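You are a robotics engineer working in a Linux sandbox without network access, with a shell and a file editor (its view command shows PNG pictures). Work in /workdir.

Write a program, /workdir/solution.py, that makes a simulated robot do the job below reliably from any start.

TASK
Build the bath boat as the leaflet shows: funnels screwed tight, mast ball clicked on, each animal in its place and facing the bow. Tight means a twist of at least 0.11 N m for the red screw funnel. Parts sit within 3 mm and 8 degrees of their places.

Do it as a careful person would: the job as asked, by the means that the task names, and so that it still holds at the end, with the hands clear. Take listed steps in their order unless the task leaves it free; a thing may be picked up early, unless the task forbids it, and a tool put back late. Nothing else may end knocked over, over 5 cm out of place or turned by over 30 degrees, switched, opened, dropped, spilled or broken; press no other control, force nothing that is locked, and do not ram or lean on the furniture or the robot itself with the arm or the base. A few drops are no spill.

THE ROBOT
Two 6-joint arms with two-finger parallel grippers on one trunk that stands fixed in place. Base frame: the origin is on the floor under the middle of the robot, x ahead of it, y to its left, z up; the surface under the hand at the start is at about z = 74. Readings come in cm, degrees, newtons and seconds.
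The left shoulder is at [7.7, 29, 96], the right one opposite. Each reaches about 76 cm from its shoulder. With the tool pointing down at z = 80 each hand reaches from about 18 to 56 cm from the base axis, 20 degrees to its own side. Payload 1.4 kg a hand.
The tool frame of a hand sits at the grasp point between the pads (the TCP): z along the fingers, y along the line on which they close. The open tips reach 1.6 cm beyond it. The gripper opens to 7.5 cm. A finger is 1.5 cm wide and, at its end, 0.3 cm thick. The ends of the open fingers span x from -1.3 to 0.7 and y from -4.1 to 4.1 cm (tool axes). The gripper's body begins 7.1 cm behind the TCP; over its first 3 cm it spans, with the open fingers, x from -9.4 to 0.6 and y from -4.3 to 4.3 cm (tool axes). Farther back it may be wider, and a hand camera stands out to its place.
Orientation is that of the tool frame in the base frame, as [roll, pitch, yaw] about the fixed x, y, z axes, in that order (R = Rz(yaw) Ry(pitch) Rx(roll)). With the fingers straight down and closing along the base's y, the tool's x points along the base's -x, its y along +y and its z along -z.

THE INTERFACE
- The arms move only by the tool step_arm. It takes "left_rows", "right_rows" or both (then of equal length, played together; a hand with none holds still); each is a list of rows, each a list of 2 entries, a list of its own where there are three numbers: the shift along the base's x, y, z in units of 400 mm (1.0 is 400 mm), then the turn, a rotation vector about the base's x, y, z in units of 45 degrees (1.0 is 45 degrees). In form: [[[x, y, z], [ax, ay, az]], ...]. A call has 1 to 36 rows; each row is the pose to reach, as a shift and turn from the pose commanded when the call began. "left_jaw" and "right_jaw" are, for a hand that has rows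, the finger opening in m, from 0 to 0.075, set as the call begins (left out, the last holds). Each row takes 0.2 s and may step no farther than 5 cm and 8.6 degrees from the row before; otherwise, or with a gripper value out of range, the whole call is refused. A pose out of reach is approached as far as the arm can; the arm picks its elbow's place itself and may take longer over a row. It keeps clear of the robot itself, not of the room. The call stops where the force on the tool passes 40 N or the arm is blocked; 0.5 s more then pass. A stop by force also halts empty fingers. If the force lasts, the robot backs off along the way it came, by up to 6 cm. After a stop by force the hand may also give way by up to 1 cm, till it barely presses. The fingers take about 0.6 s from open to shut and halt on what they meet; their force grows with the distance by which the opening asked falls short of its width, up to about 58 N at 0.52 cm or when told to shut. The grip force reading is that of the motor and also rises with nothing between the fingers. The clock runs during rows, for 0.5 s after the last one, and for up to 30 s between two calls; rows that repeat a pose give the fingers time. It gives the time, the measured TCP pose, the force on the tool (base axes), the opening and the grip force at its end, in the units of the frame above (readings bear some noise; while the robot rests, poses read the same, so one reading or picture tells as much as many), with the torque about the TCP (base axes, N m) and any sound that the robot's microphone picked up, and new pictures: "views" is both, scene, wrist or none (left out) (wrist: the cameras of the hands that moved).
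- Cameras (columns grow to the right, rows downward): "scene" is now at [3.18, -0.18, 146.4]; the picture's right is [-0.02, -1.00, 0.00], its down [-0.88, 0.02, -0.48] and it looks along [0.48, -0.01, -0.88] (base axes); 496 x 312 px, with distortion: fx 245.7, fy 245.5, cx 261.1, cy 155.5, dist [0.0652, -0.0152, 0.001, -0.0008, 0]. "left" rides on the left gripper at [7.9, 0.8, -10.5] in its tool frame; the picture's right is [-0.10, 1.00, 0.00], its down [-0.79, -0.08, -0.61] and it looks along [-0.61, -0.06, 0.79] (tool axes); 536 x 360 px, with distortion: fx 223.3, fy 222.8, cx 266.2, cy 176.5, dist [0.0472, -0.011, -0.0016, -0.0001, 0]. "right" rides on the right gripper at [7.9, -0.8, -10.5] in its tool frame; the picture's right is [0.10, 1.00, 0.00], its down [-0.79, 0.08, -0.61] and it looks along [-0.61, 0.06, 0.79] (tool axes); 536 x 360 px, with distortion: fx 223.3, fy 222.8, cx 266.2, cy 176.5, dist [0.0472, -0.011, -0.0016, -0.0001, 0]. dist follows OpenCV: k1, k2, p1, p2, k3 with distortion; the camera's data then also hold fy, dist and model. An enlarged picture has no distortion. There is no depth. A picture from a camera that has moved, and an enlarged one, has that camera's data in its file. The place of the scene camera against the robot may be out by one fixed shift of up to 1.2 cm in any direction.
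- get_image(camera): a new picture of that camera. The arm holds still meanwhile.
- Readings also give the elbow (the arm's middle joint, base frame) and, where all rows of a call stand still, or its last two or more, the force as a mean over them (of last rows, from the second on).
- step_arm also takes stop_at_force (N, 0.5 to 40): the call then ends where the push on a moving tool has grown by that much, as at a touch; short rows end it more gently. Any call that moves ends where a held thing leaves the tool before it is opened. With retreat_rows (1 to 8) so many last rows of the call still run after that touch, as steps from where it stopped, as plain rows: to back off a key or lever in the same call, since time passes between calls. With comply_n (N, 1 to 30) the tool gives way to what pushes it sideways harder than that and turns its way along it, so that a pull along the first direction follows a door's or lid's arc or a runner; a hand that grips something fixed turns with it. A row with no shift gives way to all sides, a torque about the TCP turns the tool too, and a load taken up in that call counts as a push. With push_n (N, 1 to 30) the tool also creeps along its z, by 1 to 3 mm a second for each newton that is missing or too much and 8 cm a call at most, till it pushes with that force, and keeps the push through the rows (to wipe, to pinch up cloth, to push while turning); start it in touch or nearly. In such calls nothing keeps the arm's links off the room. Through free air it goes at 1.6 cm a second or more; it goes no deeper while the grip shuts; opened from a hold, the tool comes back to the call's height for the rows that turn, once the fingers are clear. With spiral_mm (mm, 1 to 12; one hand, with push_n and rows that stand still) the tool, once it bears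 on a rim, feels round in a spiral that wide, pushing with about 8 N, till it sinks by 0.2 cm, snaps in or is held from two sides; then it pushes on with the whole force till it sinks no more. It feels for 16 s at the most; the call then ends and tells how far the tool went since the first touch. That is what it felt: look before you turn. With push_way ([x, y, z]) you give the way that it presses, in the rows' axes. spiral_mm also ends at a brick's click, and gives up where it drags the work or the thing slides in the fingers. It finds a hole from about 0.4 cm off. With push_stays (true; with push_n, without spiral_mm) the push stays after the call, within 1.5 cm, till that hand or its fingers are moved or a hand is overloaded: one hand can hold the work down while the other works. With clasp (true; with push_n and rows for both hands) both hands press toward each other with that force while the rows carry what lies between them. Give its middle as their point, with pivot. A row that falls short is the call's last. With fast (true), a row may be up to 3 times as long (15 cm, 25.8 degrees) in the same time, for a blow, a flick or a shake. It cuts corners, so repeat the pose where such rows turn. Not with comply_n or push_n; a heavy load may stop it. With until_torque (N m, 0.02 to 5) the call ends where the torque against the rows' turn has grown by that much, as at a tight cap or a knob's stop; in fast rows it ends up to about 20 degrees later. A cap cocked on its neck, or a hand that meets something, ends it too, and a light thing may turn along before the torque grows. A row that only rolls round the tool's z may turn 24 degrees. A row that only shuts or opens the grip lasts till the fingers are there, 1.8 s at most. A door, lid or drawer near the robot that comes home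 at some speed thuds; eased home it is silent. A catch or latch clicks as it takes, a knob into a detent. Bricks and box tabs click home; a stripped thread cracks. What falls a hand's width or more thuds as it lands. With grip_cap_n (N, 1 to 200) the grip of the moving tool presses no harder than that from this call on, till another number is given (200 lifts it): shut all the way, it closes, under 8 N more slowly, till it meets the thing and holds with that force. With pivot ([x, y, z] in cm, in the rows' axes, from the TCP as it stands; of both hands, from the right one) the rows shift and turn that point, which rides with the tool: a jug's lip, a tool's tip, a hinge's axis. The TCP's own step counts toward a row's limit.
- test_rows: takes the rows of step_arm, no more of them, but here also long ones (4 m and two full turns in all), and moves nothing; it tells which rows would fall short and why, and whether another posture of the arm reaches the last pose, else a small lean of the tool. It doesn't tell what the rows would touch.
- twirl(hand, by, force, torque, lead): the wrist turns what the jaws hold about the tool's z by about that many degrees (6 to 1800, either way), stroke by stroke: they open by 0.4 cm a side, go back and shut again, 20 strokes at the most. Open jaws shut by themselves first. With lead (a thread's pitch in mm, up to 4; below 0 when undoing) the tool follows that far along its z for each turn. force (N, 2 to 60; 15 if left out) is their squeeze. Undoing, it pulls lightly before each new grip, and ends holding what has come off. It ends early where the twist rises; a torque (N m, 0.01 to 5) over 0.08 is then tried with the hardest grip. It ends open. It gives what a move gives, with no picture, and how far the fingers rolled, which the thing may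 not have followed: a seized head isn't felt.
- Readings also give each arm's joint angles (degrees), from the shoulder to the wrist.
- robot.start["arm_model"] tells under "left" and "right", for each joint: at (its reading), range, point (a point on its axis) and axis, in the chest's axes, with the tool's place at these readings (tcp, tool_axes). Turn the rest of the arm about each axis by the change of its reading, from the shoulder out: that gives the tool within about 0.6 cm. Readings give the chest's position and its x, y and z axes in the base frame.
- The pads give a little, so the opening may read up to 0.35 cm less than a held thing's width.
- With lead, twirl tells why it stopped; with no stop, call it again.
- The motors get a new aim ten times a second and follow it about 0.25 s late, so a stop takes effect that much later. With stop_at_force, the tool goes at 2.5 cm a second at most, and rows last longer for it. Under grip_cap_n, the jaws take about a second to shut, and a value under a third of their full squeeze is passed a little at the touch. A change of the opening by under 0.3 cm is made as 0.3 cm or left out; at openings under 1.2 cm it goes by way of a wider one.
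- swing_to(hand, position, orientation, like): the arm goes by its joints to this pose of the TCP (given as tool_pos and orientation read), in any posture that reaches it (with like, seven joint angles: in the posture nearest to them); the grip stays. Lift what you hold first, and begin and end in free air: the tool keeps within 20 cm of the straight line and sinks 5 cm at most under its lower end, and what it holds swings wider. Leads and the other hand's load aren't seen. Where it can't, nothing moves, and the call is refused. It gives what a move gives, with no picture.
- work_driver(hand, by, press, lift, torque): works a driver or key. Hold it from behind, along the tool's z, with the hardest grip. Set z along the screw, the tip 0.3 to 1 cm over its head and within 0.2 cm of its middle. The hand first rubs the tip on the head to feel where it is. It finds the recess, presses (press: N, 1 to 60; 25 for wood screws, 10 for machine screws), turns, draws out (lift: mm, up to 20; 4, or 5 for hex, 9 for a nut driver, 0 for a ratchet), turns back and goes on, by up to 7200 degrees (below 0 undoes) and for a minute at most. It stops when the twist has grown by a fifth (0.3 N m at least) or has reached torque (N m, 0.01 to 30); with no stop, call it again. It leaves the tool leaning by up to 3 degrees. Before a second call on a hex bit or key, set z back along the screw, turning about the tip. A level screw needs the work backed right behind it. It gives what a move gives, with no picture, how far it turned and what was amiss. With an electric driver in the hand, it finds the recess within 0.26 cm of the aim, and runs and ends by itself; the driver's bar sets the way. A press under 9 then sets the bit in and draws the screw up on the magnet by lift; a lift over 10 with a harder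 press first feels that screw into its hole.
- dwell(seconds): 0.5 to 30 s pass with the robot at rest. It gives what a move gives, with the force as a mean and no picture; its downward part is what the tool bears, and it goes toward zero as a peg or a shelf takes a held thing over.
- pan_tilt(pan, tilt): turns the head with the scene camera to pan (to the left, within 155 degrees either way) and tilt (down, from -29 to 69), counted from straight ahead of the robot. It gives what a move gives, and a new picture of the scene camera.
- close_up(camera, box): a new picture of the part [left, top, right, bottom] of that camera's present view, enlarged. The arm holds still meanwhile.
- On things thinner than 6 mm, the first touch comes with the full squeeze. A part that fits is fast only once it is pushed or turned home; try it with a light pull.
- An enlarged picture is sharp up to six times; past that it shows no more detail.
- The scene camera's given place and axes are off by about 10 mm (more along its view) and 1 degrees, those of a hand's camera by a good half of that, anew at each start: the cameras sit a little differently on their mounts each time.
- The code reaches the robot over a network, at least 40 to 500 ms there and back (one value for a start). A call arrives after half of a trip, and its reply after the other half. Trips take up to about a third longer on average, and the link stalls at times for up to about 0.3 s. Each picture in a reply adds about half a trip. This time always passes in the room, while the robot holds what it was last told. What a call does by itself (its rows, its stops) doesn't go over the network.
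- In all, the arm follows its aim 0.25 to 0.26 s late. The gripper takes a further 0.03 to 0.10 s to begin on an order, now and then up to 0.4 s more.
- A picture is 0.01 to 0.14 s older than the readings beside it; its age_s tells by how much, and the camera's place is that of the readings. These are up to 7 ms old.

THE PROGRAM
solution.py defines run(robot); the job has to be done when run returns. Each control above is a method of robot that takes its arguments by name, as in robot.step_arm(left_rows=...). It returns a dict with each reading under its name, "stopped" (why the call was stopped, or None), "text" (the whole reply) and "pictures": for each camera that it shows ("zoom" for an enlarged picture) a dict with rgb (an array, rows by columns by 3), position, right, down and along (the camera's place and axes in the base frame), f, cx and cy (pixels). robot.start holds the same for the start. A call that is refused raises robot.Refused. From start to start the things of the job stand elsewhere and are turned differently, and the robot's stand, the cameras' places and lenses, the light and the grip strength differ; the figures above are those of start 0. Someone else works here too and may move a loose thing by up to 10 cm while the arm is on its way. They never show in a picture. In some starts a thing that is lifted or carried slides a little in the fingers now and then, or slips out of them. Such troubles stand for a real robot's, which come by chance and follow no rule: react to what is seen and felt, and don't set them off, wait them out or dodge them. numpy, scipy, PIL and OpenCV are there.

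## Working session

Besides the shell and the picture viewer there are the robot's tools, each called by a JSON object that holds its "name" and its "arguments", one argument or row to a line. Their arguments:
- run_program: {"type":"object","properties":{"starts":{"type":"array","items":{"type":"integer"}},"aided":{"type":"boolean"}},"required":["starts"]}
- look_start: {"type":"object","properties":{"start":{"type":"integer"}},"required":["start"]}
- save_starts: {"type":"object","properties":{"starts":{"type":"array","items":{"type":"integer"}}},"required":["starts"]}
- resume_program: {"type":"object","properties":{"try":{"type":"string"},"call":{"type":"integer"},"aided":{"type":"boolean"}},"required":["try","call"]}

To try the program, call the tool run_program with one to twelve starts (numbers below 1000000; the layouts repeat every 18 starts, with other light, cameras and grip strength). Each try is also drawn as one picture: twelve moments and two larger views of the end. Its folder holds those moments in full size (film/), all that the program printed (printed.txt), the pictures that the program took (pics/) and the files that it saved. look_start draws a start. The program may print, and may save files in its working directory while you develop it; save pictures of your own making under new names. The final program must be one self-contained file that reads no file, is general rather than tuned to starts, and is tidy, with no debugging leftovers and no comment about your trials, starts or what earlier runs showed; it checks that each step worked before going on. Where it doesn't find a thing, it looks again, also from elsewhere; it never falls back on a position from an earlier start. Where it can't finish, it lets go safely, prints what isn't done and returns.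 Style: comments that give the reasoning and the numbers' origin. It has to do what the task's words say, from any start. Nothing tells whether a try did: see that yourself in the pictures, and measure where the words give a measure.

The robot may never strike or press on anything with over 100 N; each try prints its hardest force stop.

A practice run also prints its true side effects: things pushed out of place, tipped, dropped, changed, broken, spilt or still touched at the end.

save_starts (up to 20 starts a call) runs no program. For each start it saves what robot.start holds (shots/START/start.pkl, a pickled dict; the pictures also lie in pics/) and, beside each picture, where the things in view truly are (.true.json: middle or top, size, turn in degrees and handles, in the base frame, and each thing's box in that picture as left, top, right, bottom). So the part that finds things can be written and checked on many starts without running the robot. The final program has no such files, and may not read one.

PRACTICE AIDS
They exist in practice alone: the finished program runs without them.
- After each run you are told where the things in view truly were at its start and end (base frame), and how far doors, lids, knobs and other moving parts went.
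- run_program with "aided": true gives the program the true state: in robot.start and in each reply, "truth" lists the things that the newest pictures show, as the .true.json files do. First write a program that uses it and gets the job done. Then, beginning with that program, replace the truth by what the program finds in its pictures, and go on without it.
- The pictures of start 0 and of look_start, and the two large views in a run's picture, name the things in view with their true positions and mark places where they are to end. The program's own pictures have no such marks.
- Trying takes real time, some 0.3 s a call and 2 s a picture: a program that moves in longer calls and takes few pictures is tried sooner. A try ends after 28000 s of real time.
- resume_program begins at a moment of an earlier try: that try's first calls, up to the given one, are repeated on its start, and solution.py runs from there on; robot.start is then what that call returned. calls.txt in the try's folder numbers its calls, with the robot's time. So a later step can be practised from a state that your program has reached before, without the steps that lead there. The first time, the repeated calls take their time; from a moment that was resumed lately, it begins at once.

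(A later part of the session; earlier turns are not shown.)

View /workdir/pics/a.png

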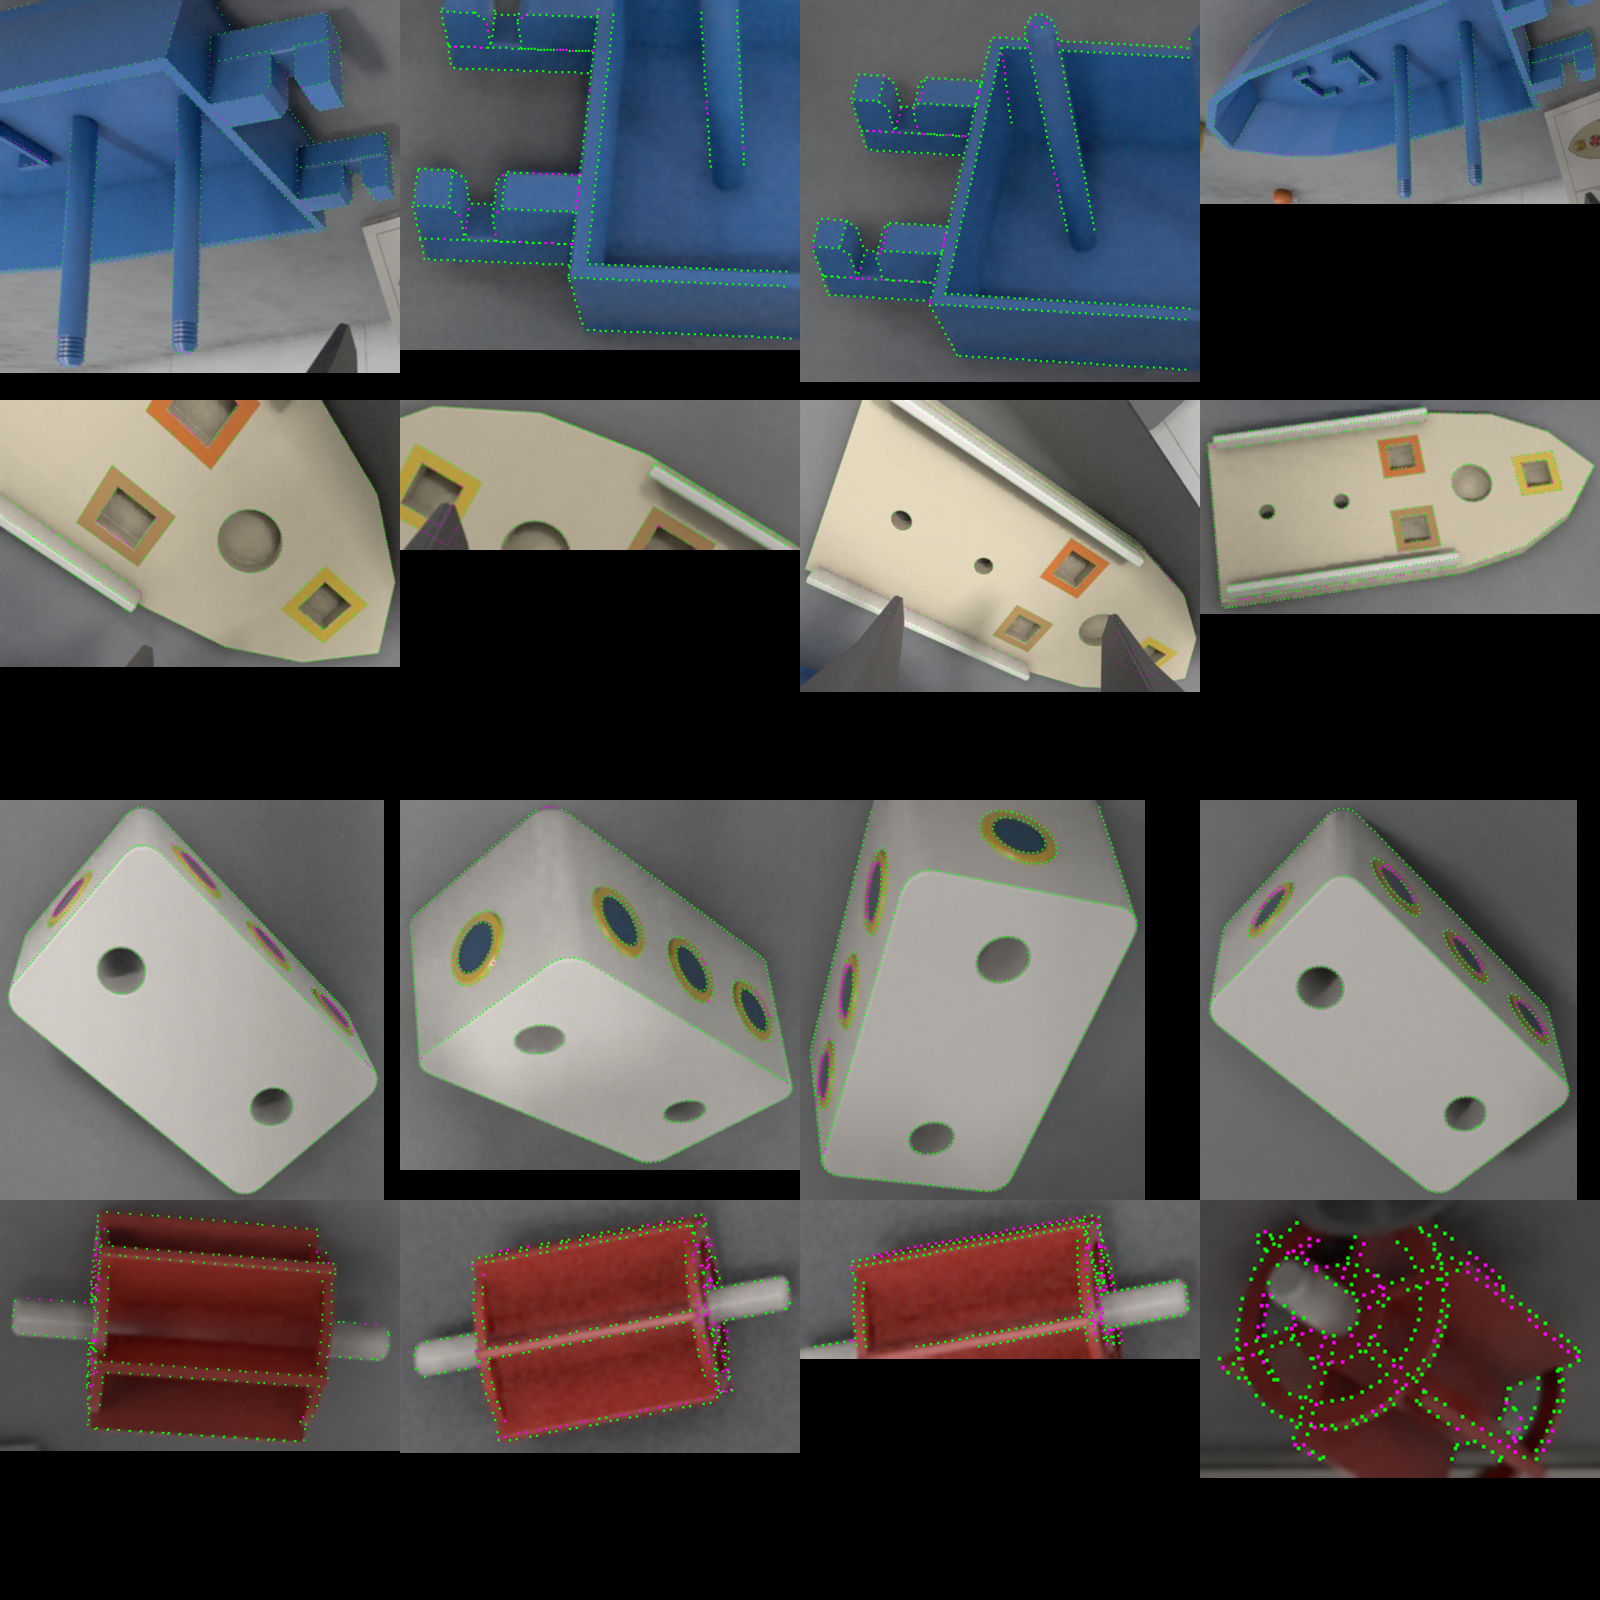

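View /workdir/pics/b0.png

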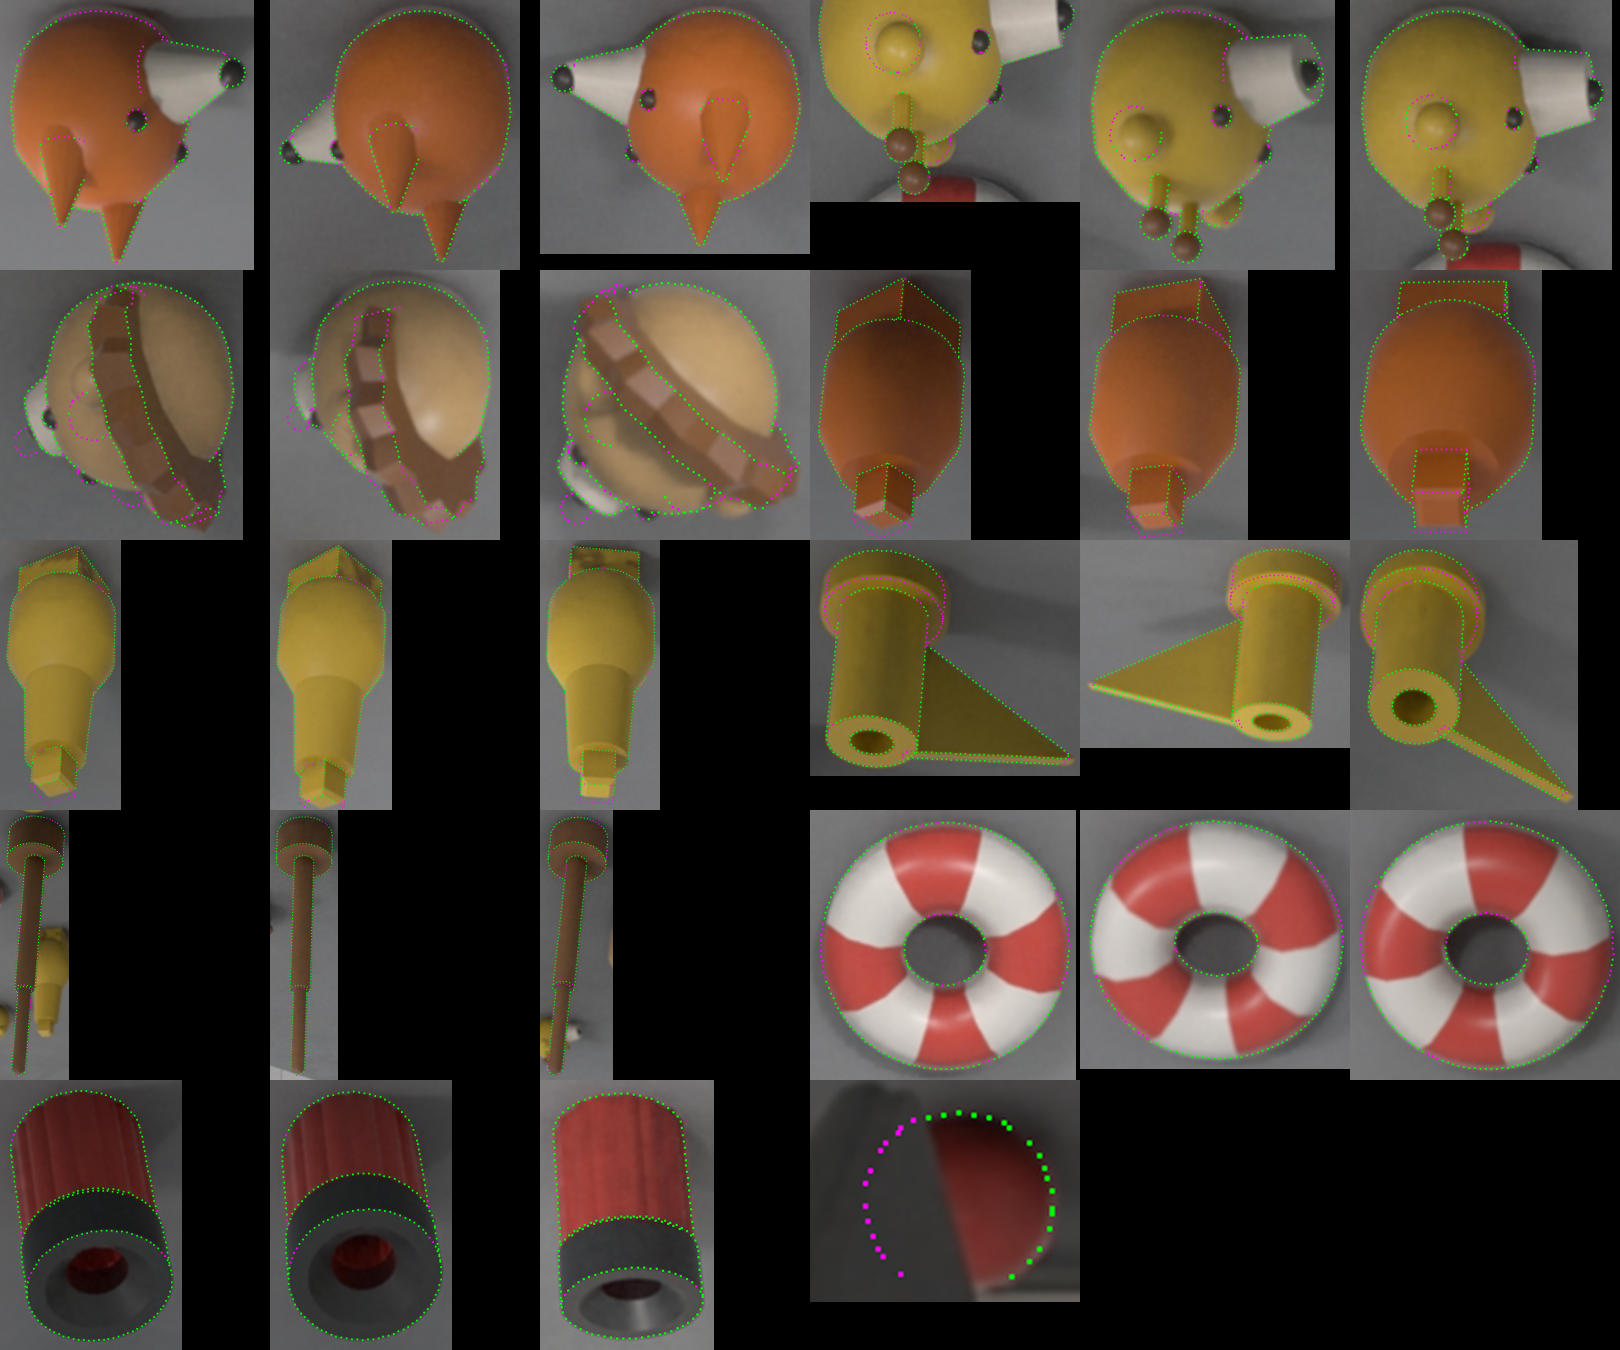

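```bash
cd /workdir; ls; ls src tools runs
```

```text
P.json
cams.pkl
pics
runs
shots
solution.py
src
start0
tools
runs:
001_start0
003_start0
004_start0
004_start2
004_start5
004_start7
005_start0
006_start14
006_start2
006_start6

src:
10_geom.py
20_mesh.py
40_vision.py
base0.py
dev_models.py
kin0.py

tools:
ba.py
lay.py
lib.py
rect.py
sheet.py
t1.py
t2.py
t3.py
t4.py
```

```bash
cd /workdir; cat src/10_geom.py; cat src/20_mesh.py
```

```text
import itertools
import math

import cv2
import numpy as np

cv2.setNumThreads(1)

TABLE = 74.0   # height of the table top in the base frame (cm)


# --------------------------------------------------------------------------
# Poses: 4 x 4 matrices in cm. Angles given as numbers are degrees.
# --------------------------------------------------------------------------

def rotation(vector):
    return cv2.Rodrigues(np.asarray(vector, float))[0]


def rotation_vector(R):
    v = 0.5 * np.array([R[2, 1] - R[1, 2], R[0, 2] - R[2, 0], R[1, 0] - R[0, 1]])
    sine, cosine = math.sqrt(v @ v), 0.5 * (R[0, 0] + R[1, 1] + R[2, 2] - 1)
    if cosine < -0.99:
        return cv2.Rodrigues(np.ascontiguousarray(R))[0].ravel()
    return v * (math.atan2(sine, cosine) / sine if sine > 1e-9 else 1.0)


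def about(axis, degrees):
    return rotation(np.eye(3)['xyz'.index(axis)] * math.radians(degrees))


def pose(p=(0, 0, 0), R=None):
    T = np.eye(4)
    T[:3, 3] = p
    if R is not None:
        T[:3, :3] = R
    return T


def upright(x, y, z, yaw=0.0):
    return pose((x, y, z), about('z', yaw))


def inverse(T):
    return pose(-T[:3, :3].T @ T[:3, 3], T[:3, :3].T)


def apply(T, points):
    return np.asarray(points, float) @ T[:3, :3].T + T[:3, 3]


def shifted(T, d):
    return pose(T[:3, 3] + d, T[:3, :3])


def raised(T, dz):
    return shifted(T, (0, 0, dz))


def difference(A, B):
    """Shift (cm) and turn (rad) that take pose B to pose A, in their common axes."""
    return np.concatenate([A[:3, 3] - B[:3, 3], rotation_vector(A[:3, :3] @ B[:3, :3].T)])


def nudged(T, d):
    return pose(T[:3, 3] + d[:3], rotation(d[3:]) @ T[:3, :3])


def between(A, B, share):
    return nudged(A, difference(B, A) * share)


def yaw_of(T):
    return math.degrees(math.atan2(T[1, 0], T[0, 0]))


def lean_of(T):
    return math.degrees(math.acos(min(1.0, max(-1.0, T[2, 2]))))


def wrapped(degrees, period=360.0):
    return (degrees + period / 2) % period - period / 2


def length(v):
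    return float(np.linalg.norm(v))


def unit(v):
    return v / np.maximum(np.linalg.norm(v, axis=-1, keepdims=True), 1e-12)


def hand_pose(p, yaw=0.0, tilt=0.0):
    """Fingers down, closing level. At yaw 0 the camera is on the robot's side; a positive
    tilt swings the fingertips away from the camera, which adds reach."""
    return pose(p, about('z', yaw) @ about('y', -tilt) @ np.diag([-1.0, 1.0, -1.0]))


# --------------------------------------------------------------------------
# Shapes: meshes whose outlines and creases are compared with the pictures
# --------------------------------------------------------------------------

# Colours as they look once the table has been made neutral grey (RGB).
PAINTS = {
    'table': (100, 100, 100), 'blue': (38, 78, 128), 'cream': (176, 164, 134),
    'white': (176, 174, 166), 'steel': (150, 150, 150), 'black': (42, 42, 42),
    'red': (150, 40, 34), 'green': (48, 122, 64), 'yellow': (164, 132, 28),
    'orange': (160, 72, 26), 'tan': (148, 112, 68), 'brown': (98, 60, 34),
    'navy': (36, 58, 76), 'shade': (104, 96, 78), 'stripes': (170, 110, 104), 'any': (100, 100, 100)}
PAINT = {name: n for n, name in enumerate(PAINTS)}


def circle(r, x=0.0, y=0.0, n=32):
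    a = np.arange(n) * 2 * np.pi / n
    return np.column_stack([x + r * np.cos(a), y + r * np.sin(a)])


def rectangle(dx, dy, x=0.0, y=0.0, radius=0.0):
    signs = [(1, 1), (-1, 1), (-1, -1), (1, -1)]
    if not radius:
        return np.array(signs) * (dx / 2, dy / 2) + (x, y)
    arcs = [circle(radius, sx * (dx / 2 - radius), sy * (dy / 2 - radius), 20)[np.arange(5 * k, 5 * k + 6) % 20]
            for k, (sx, sy) in enumerate(signs)]
    return np.vstack(arcs) + (x, y)


def level(outline, z):
    return np.column_stack([outline, np.full(len(outline), z)])


class Shape:
    """Faces hide things; edges are what is looked for. Each edge knows the face to its left
    and to its right as seen from outside."""

    def __init__(self):
        self.vertices = np.zeros((0, 3))
        self.triangles = np.zeros((0, 3), int)
        self.face_paint = np.zeros(0, int)
        self.edges = np.zeros((0, 2), int)
        self.normals = np.zeros((0, 2, 3))
        self.paints = np.zeros((0, 2), int)
        self.sharp = np.zeros(0, bool)

    def _add(self, vertices, triangles, face_paint, edges, normals, paints, sharp):
        n = len(self.vertices)
        self.vertices = np.vstack([self.vertices, vertices])
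        self.triangles = np.vstack([self.triangles, triangles + n])
        self.face_paint = np.concatenate([self.face_paint, face_paint])
        self.edges = np.vstack([self.edges, edges + n])
        self.normals = np.vstack([self.normals, normals])
        self.paints = np.vstack([self.paints, paints])
        self.sharp = np.concatenate([self.sharp, sharp])
        return self

    def loft(self, rings, paint, T=None, creases=True):
        """A skin over rings (anticlockwise seen from above, from the bottom up), closed at
        both ends. paint is one name, or one for each band between two rings."""
        rings = np.array(rings, float)
        bands = [paint] * (len(rings) - 1) if isinstance(paint, str) else list(paint)
        bands = np.array([PAINT[name] for name in [bands[0]] + bands + [bands[-1]]])
        ends = [np.broadcast_to(ring.mean(0), (1,) + ring.shape) for ring in (rings[0], rings[-1])]
        V = np.concatenate([ends[0], rings, ends[1]])
        if T is not None:
            V = apply(T, V)
        m, n = V.shape[:2]
        at = np.arange(m * n).reshape(m, n)
        after, W = np.roll(at, -1, 1), np.roll(V, -1, 1)
        area = np.cross(W[1:] - V[:-1], V[1:] - W[:-1])
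        N, colour = unit(area), np.repeat(bands[:, None], n, 1)
        triangles = np.concatenate([np.stack([at[:-1], after[:-1], after[1:]], -1)[1:],
                                    np.stack([at[:-1], after[1:], at[1:]], -1)[:-1]]).reshape(-1, 3)
        face_paint = np.concatenate([colour[1:], colour[:-1]]).ravel()
        edges = np.concatenate([np.stack([at[1:-1], after[1:-1]], -1),
                                np.stack([at[1:-2], at[2:-1]], -1)]).reshape(-1, 2)
        normals = np.concatenate([np.stack([N[1:], N[:-1]], 2),
                                  np.stack([np.roll(N, 1, 1), N], 2)[1:-1]]).reshape(-1, 2, 3)
        paints = np.concatenate([np.stack([colour[1:], colour[:-1]], -1),
                                 np.stack([colour, colour], -1)[1:-1]]).reshape(-1, 2)
        bend = np.sum(normals[:, 0] * normals[:, 1], 1)
        sharp = (creases & (bend < 0.6)) | (paints[:, 0] != paints[:, 1])
        return self._add(V.reshape(-1, 3), triangles, face_paint, edges, normals, paints, sharp)

    def lathe(self, profile, paint, T=None, n=32, creases=True):
        """A body of revolution from (radius, height) pairs."""
        return self.loft([level(circle(max(r, 1e-3), n=n), z) for r, z in profile], paint, T, creases)

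    def prism(self, outline, bottom, top, paint, T=None):
        return self.loft([level(outline, bottom), level(outline, top)], paint, T)

    def ball(self, centre, r, paint, n=12):
        a = np.linspace(0, np.pi, n // 2 + 2)
        return self.lathe(np.column_stack([r * np.sin(a), -r * np.cos(a)]), paint, pose(centre), n, False)

    def mark(self, outline, z, inside, outside, T=None):
        """A closed line on a flat face: the rim of a hole or of a painted patch."""
        T = np.eye(4) if T is None else T
        n = len(outline)
        edges = np.column_stack([np.arange(n), np.roll(np.arange(n), -1)])
        return self._add(apply(T, level(outline, z)), np.zeros((0, 3), int), np.zeros(0, int), edges,
                         np.tile(T[:3, 2], (n, 2, 1)), np.tile([PAINT[inside], PAINT[outside]], (n, 1)),
                         np.ones(n, bool))
```

```bash
cd /workdir; cat src/40_vision.py
```

```text
# --------------------------------------------------------------------------
# Fitting shapes to pictures
# --------------------------------------------------------------------------

def spread(shift=0.0, turn=0.0):
    """Covariance of a pose from standard deviations (cm, degrees), one or three of each."""
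    sd = np.concatenate([np.broadcast_to(shift, 3), np.radians(np.broadcast_to(turn, 3))])
    return np.diag(np.maximum(sd, 1e-5) ** 2)


class Frame:
    """A pose relative to a parent. A fit may change it if it has a covariance (in the
    parent's axes); a thing is a frame that has a shape."""

    def __init__(self, local, parent=None, doubt=None, shape=None, name=''):
        self.local, self.parent, self.doubt = local.copy(), parent, doubt
        self.shape, self.name = shape, name

    @property
    def T(self):
        return self.local if self.parent is None else self.parent.T @ self.local

    def lineage(self):
        return [self] + ([] if self.parent is None else self.parent.lineage())


def colour_features(rgb):
    """Log brightness and two chroma axes (red-green, yellow-blue) that ignore the lighting."""
    r, g, b = rgb[..., 0], rgb[..., 1], rgb[..., 2]
    grey = (r + g + b) / 3 + 8
    return np.stack([0.6 * np.log(grey), (r - g) / grey * 0.71, (r + g - 2 * b) / grey * 0.41], -1)


PAINT_FEATURES = colour_features(np.array(list(PAINTS.values()), np.float32))


def paint_match(features, paint):
    """0 to 1: how well the chroma suits the paint. Gloss and shade change the saturation
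    much more than the hue, so the saturation is judged more loosely."""
    wanted = PAINT_FEATURES[paint][..., 1:]
    strength = np.linalg.norm(wanted, axis=-1)
    way = unit(wanted)
    along = features[..., 1] * way[..., 0] + features[..., 2] * way[..., 1]
    across = features[..., 1] * way[..., 1] - features[..., 2] * way[..., 0]
    off = np.where(strength < 0.01, np.hypot(features[..., 1], features[..., 2]), across)
    loose = np.where(paint == PAINT['stripes'], 0.6, 0.07 + 0.33 * strength)
    return np.exp(-0.5 * (((along - strength) / loose) ** 2 + (off / (0.07 + 0.08 * strength)) ** 2))


class Picture:
    """An undistorted, colour-balanced picture whose camera rides on a frame."""

    def __init__(self, data, frame, balance):
        rgb = data['rgb'].astype(np.float32)
        self.f, self.centre = float(data['f']), np.array([data['cx'], data['cy']], float)
        if data.get('dist') is not None:
            ideal = np.array([[self.f, 0, data['cx']], [0, self.f, data['cy']], [0, 0, 1]])
            real = ideal.copy()
            real[1, 1] = data.get('fy', self.f)
            maps = cv2.initUndistortRectifyMap(real, np.array(data['dist'], float), None, ideal,
                                               rgb.shape[1::-1], cv2.CV_32FC1)
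            rgb = cv2.remap(rgb, *maps, cv2.INTER_CUBIC, borderMode=cv2.BORDER_REPLICATE)
        self.rgb = cv2.GaussianBlur(np.clip(rgb, 0, 255) * balance.astype(np.float32), (0, 0), 0.7)
        self.size = np.array(rgb.shape[1::-1])
        self.frame = frame

    def pixels(self, points):
        """Pixels of points given in the camera's axes."""
        return points[..., :2] / np.maximum(points[..., 2:], 0.5) * self.f + self.centre

    def project(self, points):
        return self.pixels(apply(inverse(self.frame.T), points))

    def on_plane(self, pixel, z):
        T = self.frame.T
        pixel = np.asarray(pixel, float)
        way = np.concatenate([(pixel - self.centre) / self.f, np.ones(pixel.shape[:-1] + (1,))], -1) @ T[:3, :3].T
        return T[:3, 3] + way * (z - T[2, 3]) / np.minimum(way[..., 2:], -1e-3)

    def colours(self, pixels):
        pixels = pixels.astype(np.float32)
        return cv2.remap(self.rgb, pixels[..., 0], pixels[..., 1], cv2.INTER_LINEAR,
                         borderMode=cv2.BORDER_REPLICATE)


def camera_pose(data):
    u, _, v = np.linalg.svd(np.column_stack([data['right'], data['down'], data['along']]))
    return pose(data['position'], u @ v)


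def colour_balance(rgb):
    """Channel gains that make the many nearly grey pixels (table, walls) truly grey."""
    pixels = rgb[::3, ::3].reshape(-1, 3).astype(float)
    pixels = pixels[(pixels.mean(1) > 50) & (np.ptp(pixels, axis=1) < 0.3 * pixels.mean(1))]
    return 1 / np.median(pixels / pixels.mean(1, keepdims=True), 0) if len(pixels) else np.ones(3)


def cast(picture, things, pixels):
    """All the front faces that cover these pixels: pixel index, depth, paint, thing index."""
    view = inverse(picture.frame.T)
    hits = [(np.zeros(0, int), np.zeros(0), np.zeros(0, int), np.zeros(0, int))]
    low, high = pixels.min(0), pixels.max(0)
    for number, thing in enumerate(things):
        V = apply(view @ thing.T, thing.shape.vertices)
        P = picture.pixels(V)
        if np.any(P.min(0) > high) or np.any(P.max(0) < low):
            continue
        corners, depth = P[thing.shape.triangles], V[thing.shape.triangles, 2]
        u, v = corners[:, 1] - corners[:, 0], corners[:, 2] - corners[:, 0]
        area = u[:, 0] * v[:, 1] - u[:, 1] * v[:, 0]
        a, b = corners.min(1), corners.max(1)
        front = np.flatnonzero((area < -1e-6) & (depth.min(1) > 1) & (a < high).all(1) & (b > low).all(1))
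        near = np.flatnonzero((pixels > P.min(0)).all(1) & (pixels < P.max(0)).all(1))
        x, y = pixels[near, :1], pixels[near, 1:]
        i, k = np.nonzero((x >= a[front, 0]) & (x <= b[front, 0]) & (y >= a[front, 1]) & (y <= b[front, 1]))
        i, k = near[i], front[k]
        d = pixels[i] - corners[k, 0]
        s = (d[:, 0] * v[k, 1] - d[:, 1] * v[k, 0]) / area[k]
        t = (u[k, 0] * d[:, 1] - u[k, 1] * d[:, 0]) / area[k]
        inside = (s >= 0) & (t >= 0) & (s + t <= 1)
        i, k, s, t = i[inside], k[inside], s[inside], t[inside]
        z = 1 / ((1 - s - t) / depth[k, 0] + s / depth[k, 1] + t / depth[k, 2])
        hits.append((i, z, thing.shape.face_paint[k], np.full(len(i), number)))
    return [np.concatenate(column) for column in zip(*hits)]


def nearest_paint(count, index, depth, paint):
    result = np.full(count, PAINT['table'])
    order = np.argsort(-depth)
    result[index[order]] = paint[order]
    return result


class Outline:
    """Points on the visible edges of one thing in one picture, and where they were found."""

    def __init__(self, picture, thing, scenery, most=260):
        self.picture, self.thing = picture, thing
        shape, T = thing.shape, inverse(picture.frame.T) @ thing.T
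        ends = apply(T, shape.vertices)[shape.edges]
        facing = np.einsum('efk,ek->ef', shape.normals @ T[:3, :3].T, unit(ends[:, 0]))
        front = facing < 0
        crease = shape.sharp & (facing.max(1) < -0.12)
        border = (front[:, 0] != front[:, 1]) | (shape.sharp & front.any(1) & (facing.min(1) < -0.12) & ~crease
                                                 & (np.ptp(facing, axis=1) > 1e-6))
        P = picture.pixels(ends)
        chosen = np.flatnonzero((crease | border) & (ends[:, :, 2].min(1) > 1)
                                & (P.max(1) > 0).all(1) & (P.min(1) < picture.size).all(1))
        spans = np.linalg.norm(P[chosen, 1] - P[chosen, 0], axis=1)
        total = np.concatenate([[0], np.cumsum(spans)])
        stations = np.arange(1.5, total[-1], max(3.0, total[-1] / (8 * most)))
        k = np.searchsorted(total, stations) - 1
        edge, share = chosen[k], (stations - total[k]) / spans[k]
        points = ends[edge, 0] + share[:, None] * (ends[edge, 1] - ends[edge, 0])
        pixels = picture.pixels(points)
        keep = np.flatnonzero((pixels > 4).all(1) & (pixels < picture.size - 5).all(1))
        keep = keep[np.linspace(0, len(keep) - 1, min(len(keep), 2 * most)).astype(int)]
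        edge, share, points, pixels = edge[keep], share[keep], points[keep], pixels[keep]
        way = unit(P[edge, 1] - P[edge, 0])
        # The normal points from the better-seen face (inside) to what lies beyond the edge.
        first = facing[edge, 0] <= facing[edge, 1]
        normal = np.column_stack([-way[:, 1], way[:, 0]]) * np.where(first, 1, -1)[:, None]
        inside = shape.paints[edge, np.where(first, 0, 1)]
        outside = shape.paints[edge, np.where(first, 1, 0)]
        n = len(edge)
        hidden = np.zeros(n, bool)
        if n:
            probes = np.vstack([pixels + 0.3 * normal, pixels + 2.5 * normal, pixels - 2.5 * normal])
            i, z, paint, owner = cast(picture, scenery, probes)
            own = owner == scenery.index(thing)
            margin = np.where(own, 0.06, 0.1) + np.where(i < n, 1.5, 9) * z / picture.f
            hidden[i[(z < points[i % n, 2] - margin) & ((i < n) | ~own)] % n] = True
            beyond = (i >= n) & (i < 2 * n)
            outside = np.where(crease[edge], outside, nearest_paint(n, i[beyond] - n, z[beyond], paint[beyond]))
        keep = ~hidden & (inside != PAINT['any'])
        self.edge, self.share, self.normal = edge[keep], share[keep], normal[keep]
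        self.inside, self.outside = inside[keep], outside[keep]
        self.points = apply(inverse(T), points[keep])
        self.faint = self.inside == self.outside
        self.found, self.weight = pixels[keep], np.zeros(keep.sum())

    def search(self, reach):
        """Look along each normal for the step that best suits the paints on its two sides."""
        if not len(self.points):
            return
        pixels = self.picture.project(apply(self.thing.T, self.points))
        t = np.arange(-reach - 3, reach + 4, dtype=float)
        line = pixels[:, None] + t[None, :, None] * self.normal[:, None]
        beside = self.normal[:, None, ::-1] * (1, -1)
        rgb = sum(self.picture.colours(line + k * beside) for k in (-1, 0, 1)) / 3
        features = colour_features(rgb)
        step = features[:, 2:-4] - features[:, 4:-2]
        size = np.linalg.norm(step, axis=2)
        expected = (PAINT_FEATURES[self.inside] - PAINT_FEATURES[self.outside]) * (0.5, 1, 1)
        agreement = np.einsum('ntk,nk->nt', step, unit(expected))
        striped = (self.inside == PAINT['stripes']) | (self.outside == PAINT['stripes'])
        agreement[striped] = np.maximum(agreement[striped], 0.5 * size[striped])
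        score = np.where(self.faint[:, None], size, np.maximum(agreement, 0) + 0.15 * size)
        score = score / (score + np.where(self.faint, 0.04, 0.1)[:, None])
        score *= 0.08 + paint_match(features[:, :-6], self.inside[:, None])
        score *= 0.35 + 0.65 * paint_match(features[:, 6:], self.outside[:, None])
        score *= np.exp(-0.5 * (t[3:-3] / (1.2 * reach)) ** 2)
        # The edge itself is at the nearest peak of the plain gradient: chroma would bias it.
        gradient = np.linalg.norm(rgb[:, 2:] - rgb[:, :-2], axis=2)
        rows = np.arange(len(pixels))
        best = score.argmax(1)
        quality = score[rows, best]
        k = best + 1 + np.stack([gradient[rows, best + j] for j in (1, 2, 3)]).argmax(0)
        a, b, c = gradient[rows, k - 1], gradient[rows, k], gradient[rows, k + 1]
        offset = t[k + 1] + np.clip(0.5 * (a - c) / np.minimum(a - 2 * b + c, -1e-6), -0.6, 0.6)
        self.found = pixels + offset[:, None] * self.normal
        self.weight = np.clip((quality - 0.12) / 0.35, 0, 1) * ((b >= a) & (b >= c))
        self.weight *= np.where(self.faint, 0.5 if reach <= 5 else 0.1, 1.0)

    def residuals(self):
        """Pixels from each point to its edge, the points, and how a shift of them tells on it."""
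        world = apply(self.thing.T, self.points)
        C = self.picture.frame.T
        X = apply(inverse(C), world)
        r = np.sum((self.found - self.picture.pixels(X)) * self.normal, 1)
        slope = np.column_stack([self.normal, -np.sum(self.normal * X[:, :2], 1) / X[:, 2]])
        return r, world, slope * (self.picture.f / X[:, 2:]) @ C[:3, :3].T

    def tolerance(self):
        """Pixels by which a true edge may be off: noise, and 0.15 mm of error in the shape."""
        distance = length(self.thing.T[:3, 3] - self.picture.frame.T[:3, 3])
        return math.hypot(0.45, 0.015 * self.picture.f / distance)


class Fit:
    """Moves all doubtful frames till the things' edges lie on those of the pictures."""

    def __init__(self, pictures, things, others=(), reaches=(12, 6, 3), most=260):
        scenery = list(things) + [other for other in others if other not in things]
        frames = [f for item in list(things) + [p.frame for p in pictures] for f in item.lineage()]
        self.free = [f for f in dict.fromkeys(frames) if f.doubt is not None]
        self.prior = [f.local.copy() for f in self.free]
        for reach in reaches:
            self.outlines = [Outline(p, thing, scenery, most) for p in pictures for thing in things]
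            self.outlines = [outline for outline in self.outlines if len(outline.points) > 3]
            for repeat in range(2):
                for outline in self.outlines:
                    outline.search(int(reach))
                for scale in (1.0, 0.5, 0.3)[repeat:]:
                    self._step(reach * scale)

    def equations(self, outline, width):
        r, world, slope = outline.residuals()
        sigma = outline.tolerance()
        weight = outline.weight / (1 + (r / max(width * 0.6, 1.3 * sigma)) ** 2) ** 2
        # Errors along an outline are shared, so it counts as 40 independent points at most.
        weight *= min(1.0, 40 / len(r)) / sigma ** 2
        J = np.zeros((len(r), 6 * len(self.free)))
        of_thing, of_camera = outline.thing.lineage(), outline.picture.frame.lineage()
        for n, frame in enumerate(self.free):
            sign = (frame in of_thing) - (frame in of_camera)
            if sign:
                axes = np.eye(3) if frame.parent is None else frame.parent.T[:3, :3]
                J[:, 6 * n:6 * n + 3] = sign * slope @ axes
                J[:, 6 * n + 3:6 * n + 6] = sign * np.cross(world - frame.T[:3, 3], slope) @ axes
        return J, r, weight

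    def prior_equations(self):
        H, g = np.zeros((6 * len(self.free),) * 2), np.zeros(6 * len(self.free))
        for n, (frame, prior) in enumerate(zip(self.free, self.prior)):
            block = slice(6 * n, 6 * n + 6)
            H[block, block] = np.linalg.inv(frame.doubt)
            g[block] = H[block, block] @ difference(prior, frame.local)
        return H, g

    def _step(self, width):
        H, g = self.prior_equations()
        for outline in self.outlines:
            J, r, weight = self.equations(outline, width)
            H += J.T @ (J * weight[:, None])
            g += J.T @ (r * weight)
        self.information = H
        for frame, d in zip(self.free, np.linalg.solve(H, g).reshape(-1, 6)):
            frame.local = nudged(frame.local, d)

    def doubt(self, frame):
        n = 6 * self.free.index(frame)
        return np.linalg.inv(self.information)[n:n + 6, n:n + 6]

    def support(self, thing):
        """The share of the thing's clear edges that were found in place, and their number."""
        good = count = 0.0
        for outline in self.outlines:
            if outline.thing is thing:
                worth = np.where(outline.faint, 0.15, 1.0)
                close = np.abs(outline.residuals()[0]) < 2.5 * outline.tolerance()
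                good += np.sum(worth * (close & (outline.weight > 0.2)))
                count += worth.sum()
        return good / max(count, 8.0), count


def seek(picture, thing, others, radius, yaws=(0,), grain=0.12):
    """Coarse search: slides the thing's outline over the picture, within radius (cm) of where
    it is thought to be and turned by each of the yaws. Gives (score, pose), the best first."""
    start = thing.local.copy()
    middle = thing.shape.vertices.mean(0)
    distance = length(apply(thing.T, middle) - picture.frame.T[:3, 3])
    step = max(1.0, grain * picture.f / distance)
    small = cv2.resize(picture.rgb, None, fx=1 / step, fy=1 / step, interpolation=cv2.INTER_AREA)
    n = int(radius * picture.f / distance / step) + 1
    features = np.pad(colour_features(small), ((n + 3, n + 3), (n + 3, n + 3), (0, 0)), mode='edge')
    matches, results = {}, []
    scenery = [thing] + [other for other in others if other is not thing]
    penalty = 1 - 0.1 * np.add.outer(*[np.linspace(-1, 1, 2 * n + 1, dtype=np.float32) ** 2] * 2)
    for yaw in yaws:
        thing.local = start @ upright(0, 0, 0, yaw)
        outline = Outline(picture, thing, scenery, 45)
        clear = np.flatnonzero(~outline.faint)
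        if len(clear) < 8:
            continue
        total = np.zeros((2 * n + 1, 2 * n + 1), np.float32)
        for k in clear:
            inside, outside = outline.inside[k], outline.outside[k]
            if (inside, outside) not in matches:
                way = unit((PAINT_FEATURES[inside] - PAINT_FEATURES[outside]) * (0.5, 1, 1))
                matches[inside, outside] = (paint_match(features, inside).astype(np.float32),
                                            (features @ way).astype(np.float32))
            match, contrast = matches[inside, outside]
            a, b = [np.s_[y:y + 2 * n + 1, x:x + 2 * n + 1] for x, y in
                    (np.rint((outline.found[k] + 0.5) / step + 2.5 + s * outline.normal[k]).astype(int)
                     for s in (-1.2, 1.2))]
            rise = np.maximum(contrast[a] - contrast[b], 0)
            total += match[a] * rise / (rise + 0.1)
        total *= penalty / len(clear)
        y, x = np.unravel_index(total.argmax(), total.shape)
        here = apply(thing.T, middle)
        there = picture.on_plane(picture.project(here) + step * np.array([x - n, y - n]), here[2])
        results.append((float(total[y, x]), shifted(thing.T, there - here)))
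    thing.local = start
    return sorted(results, key=lambda result: -result[0])
```

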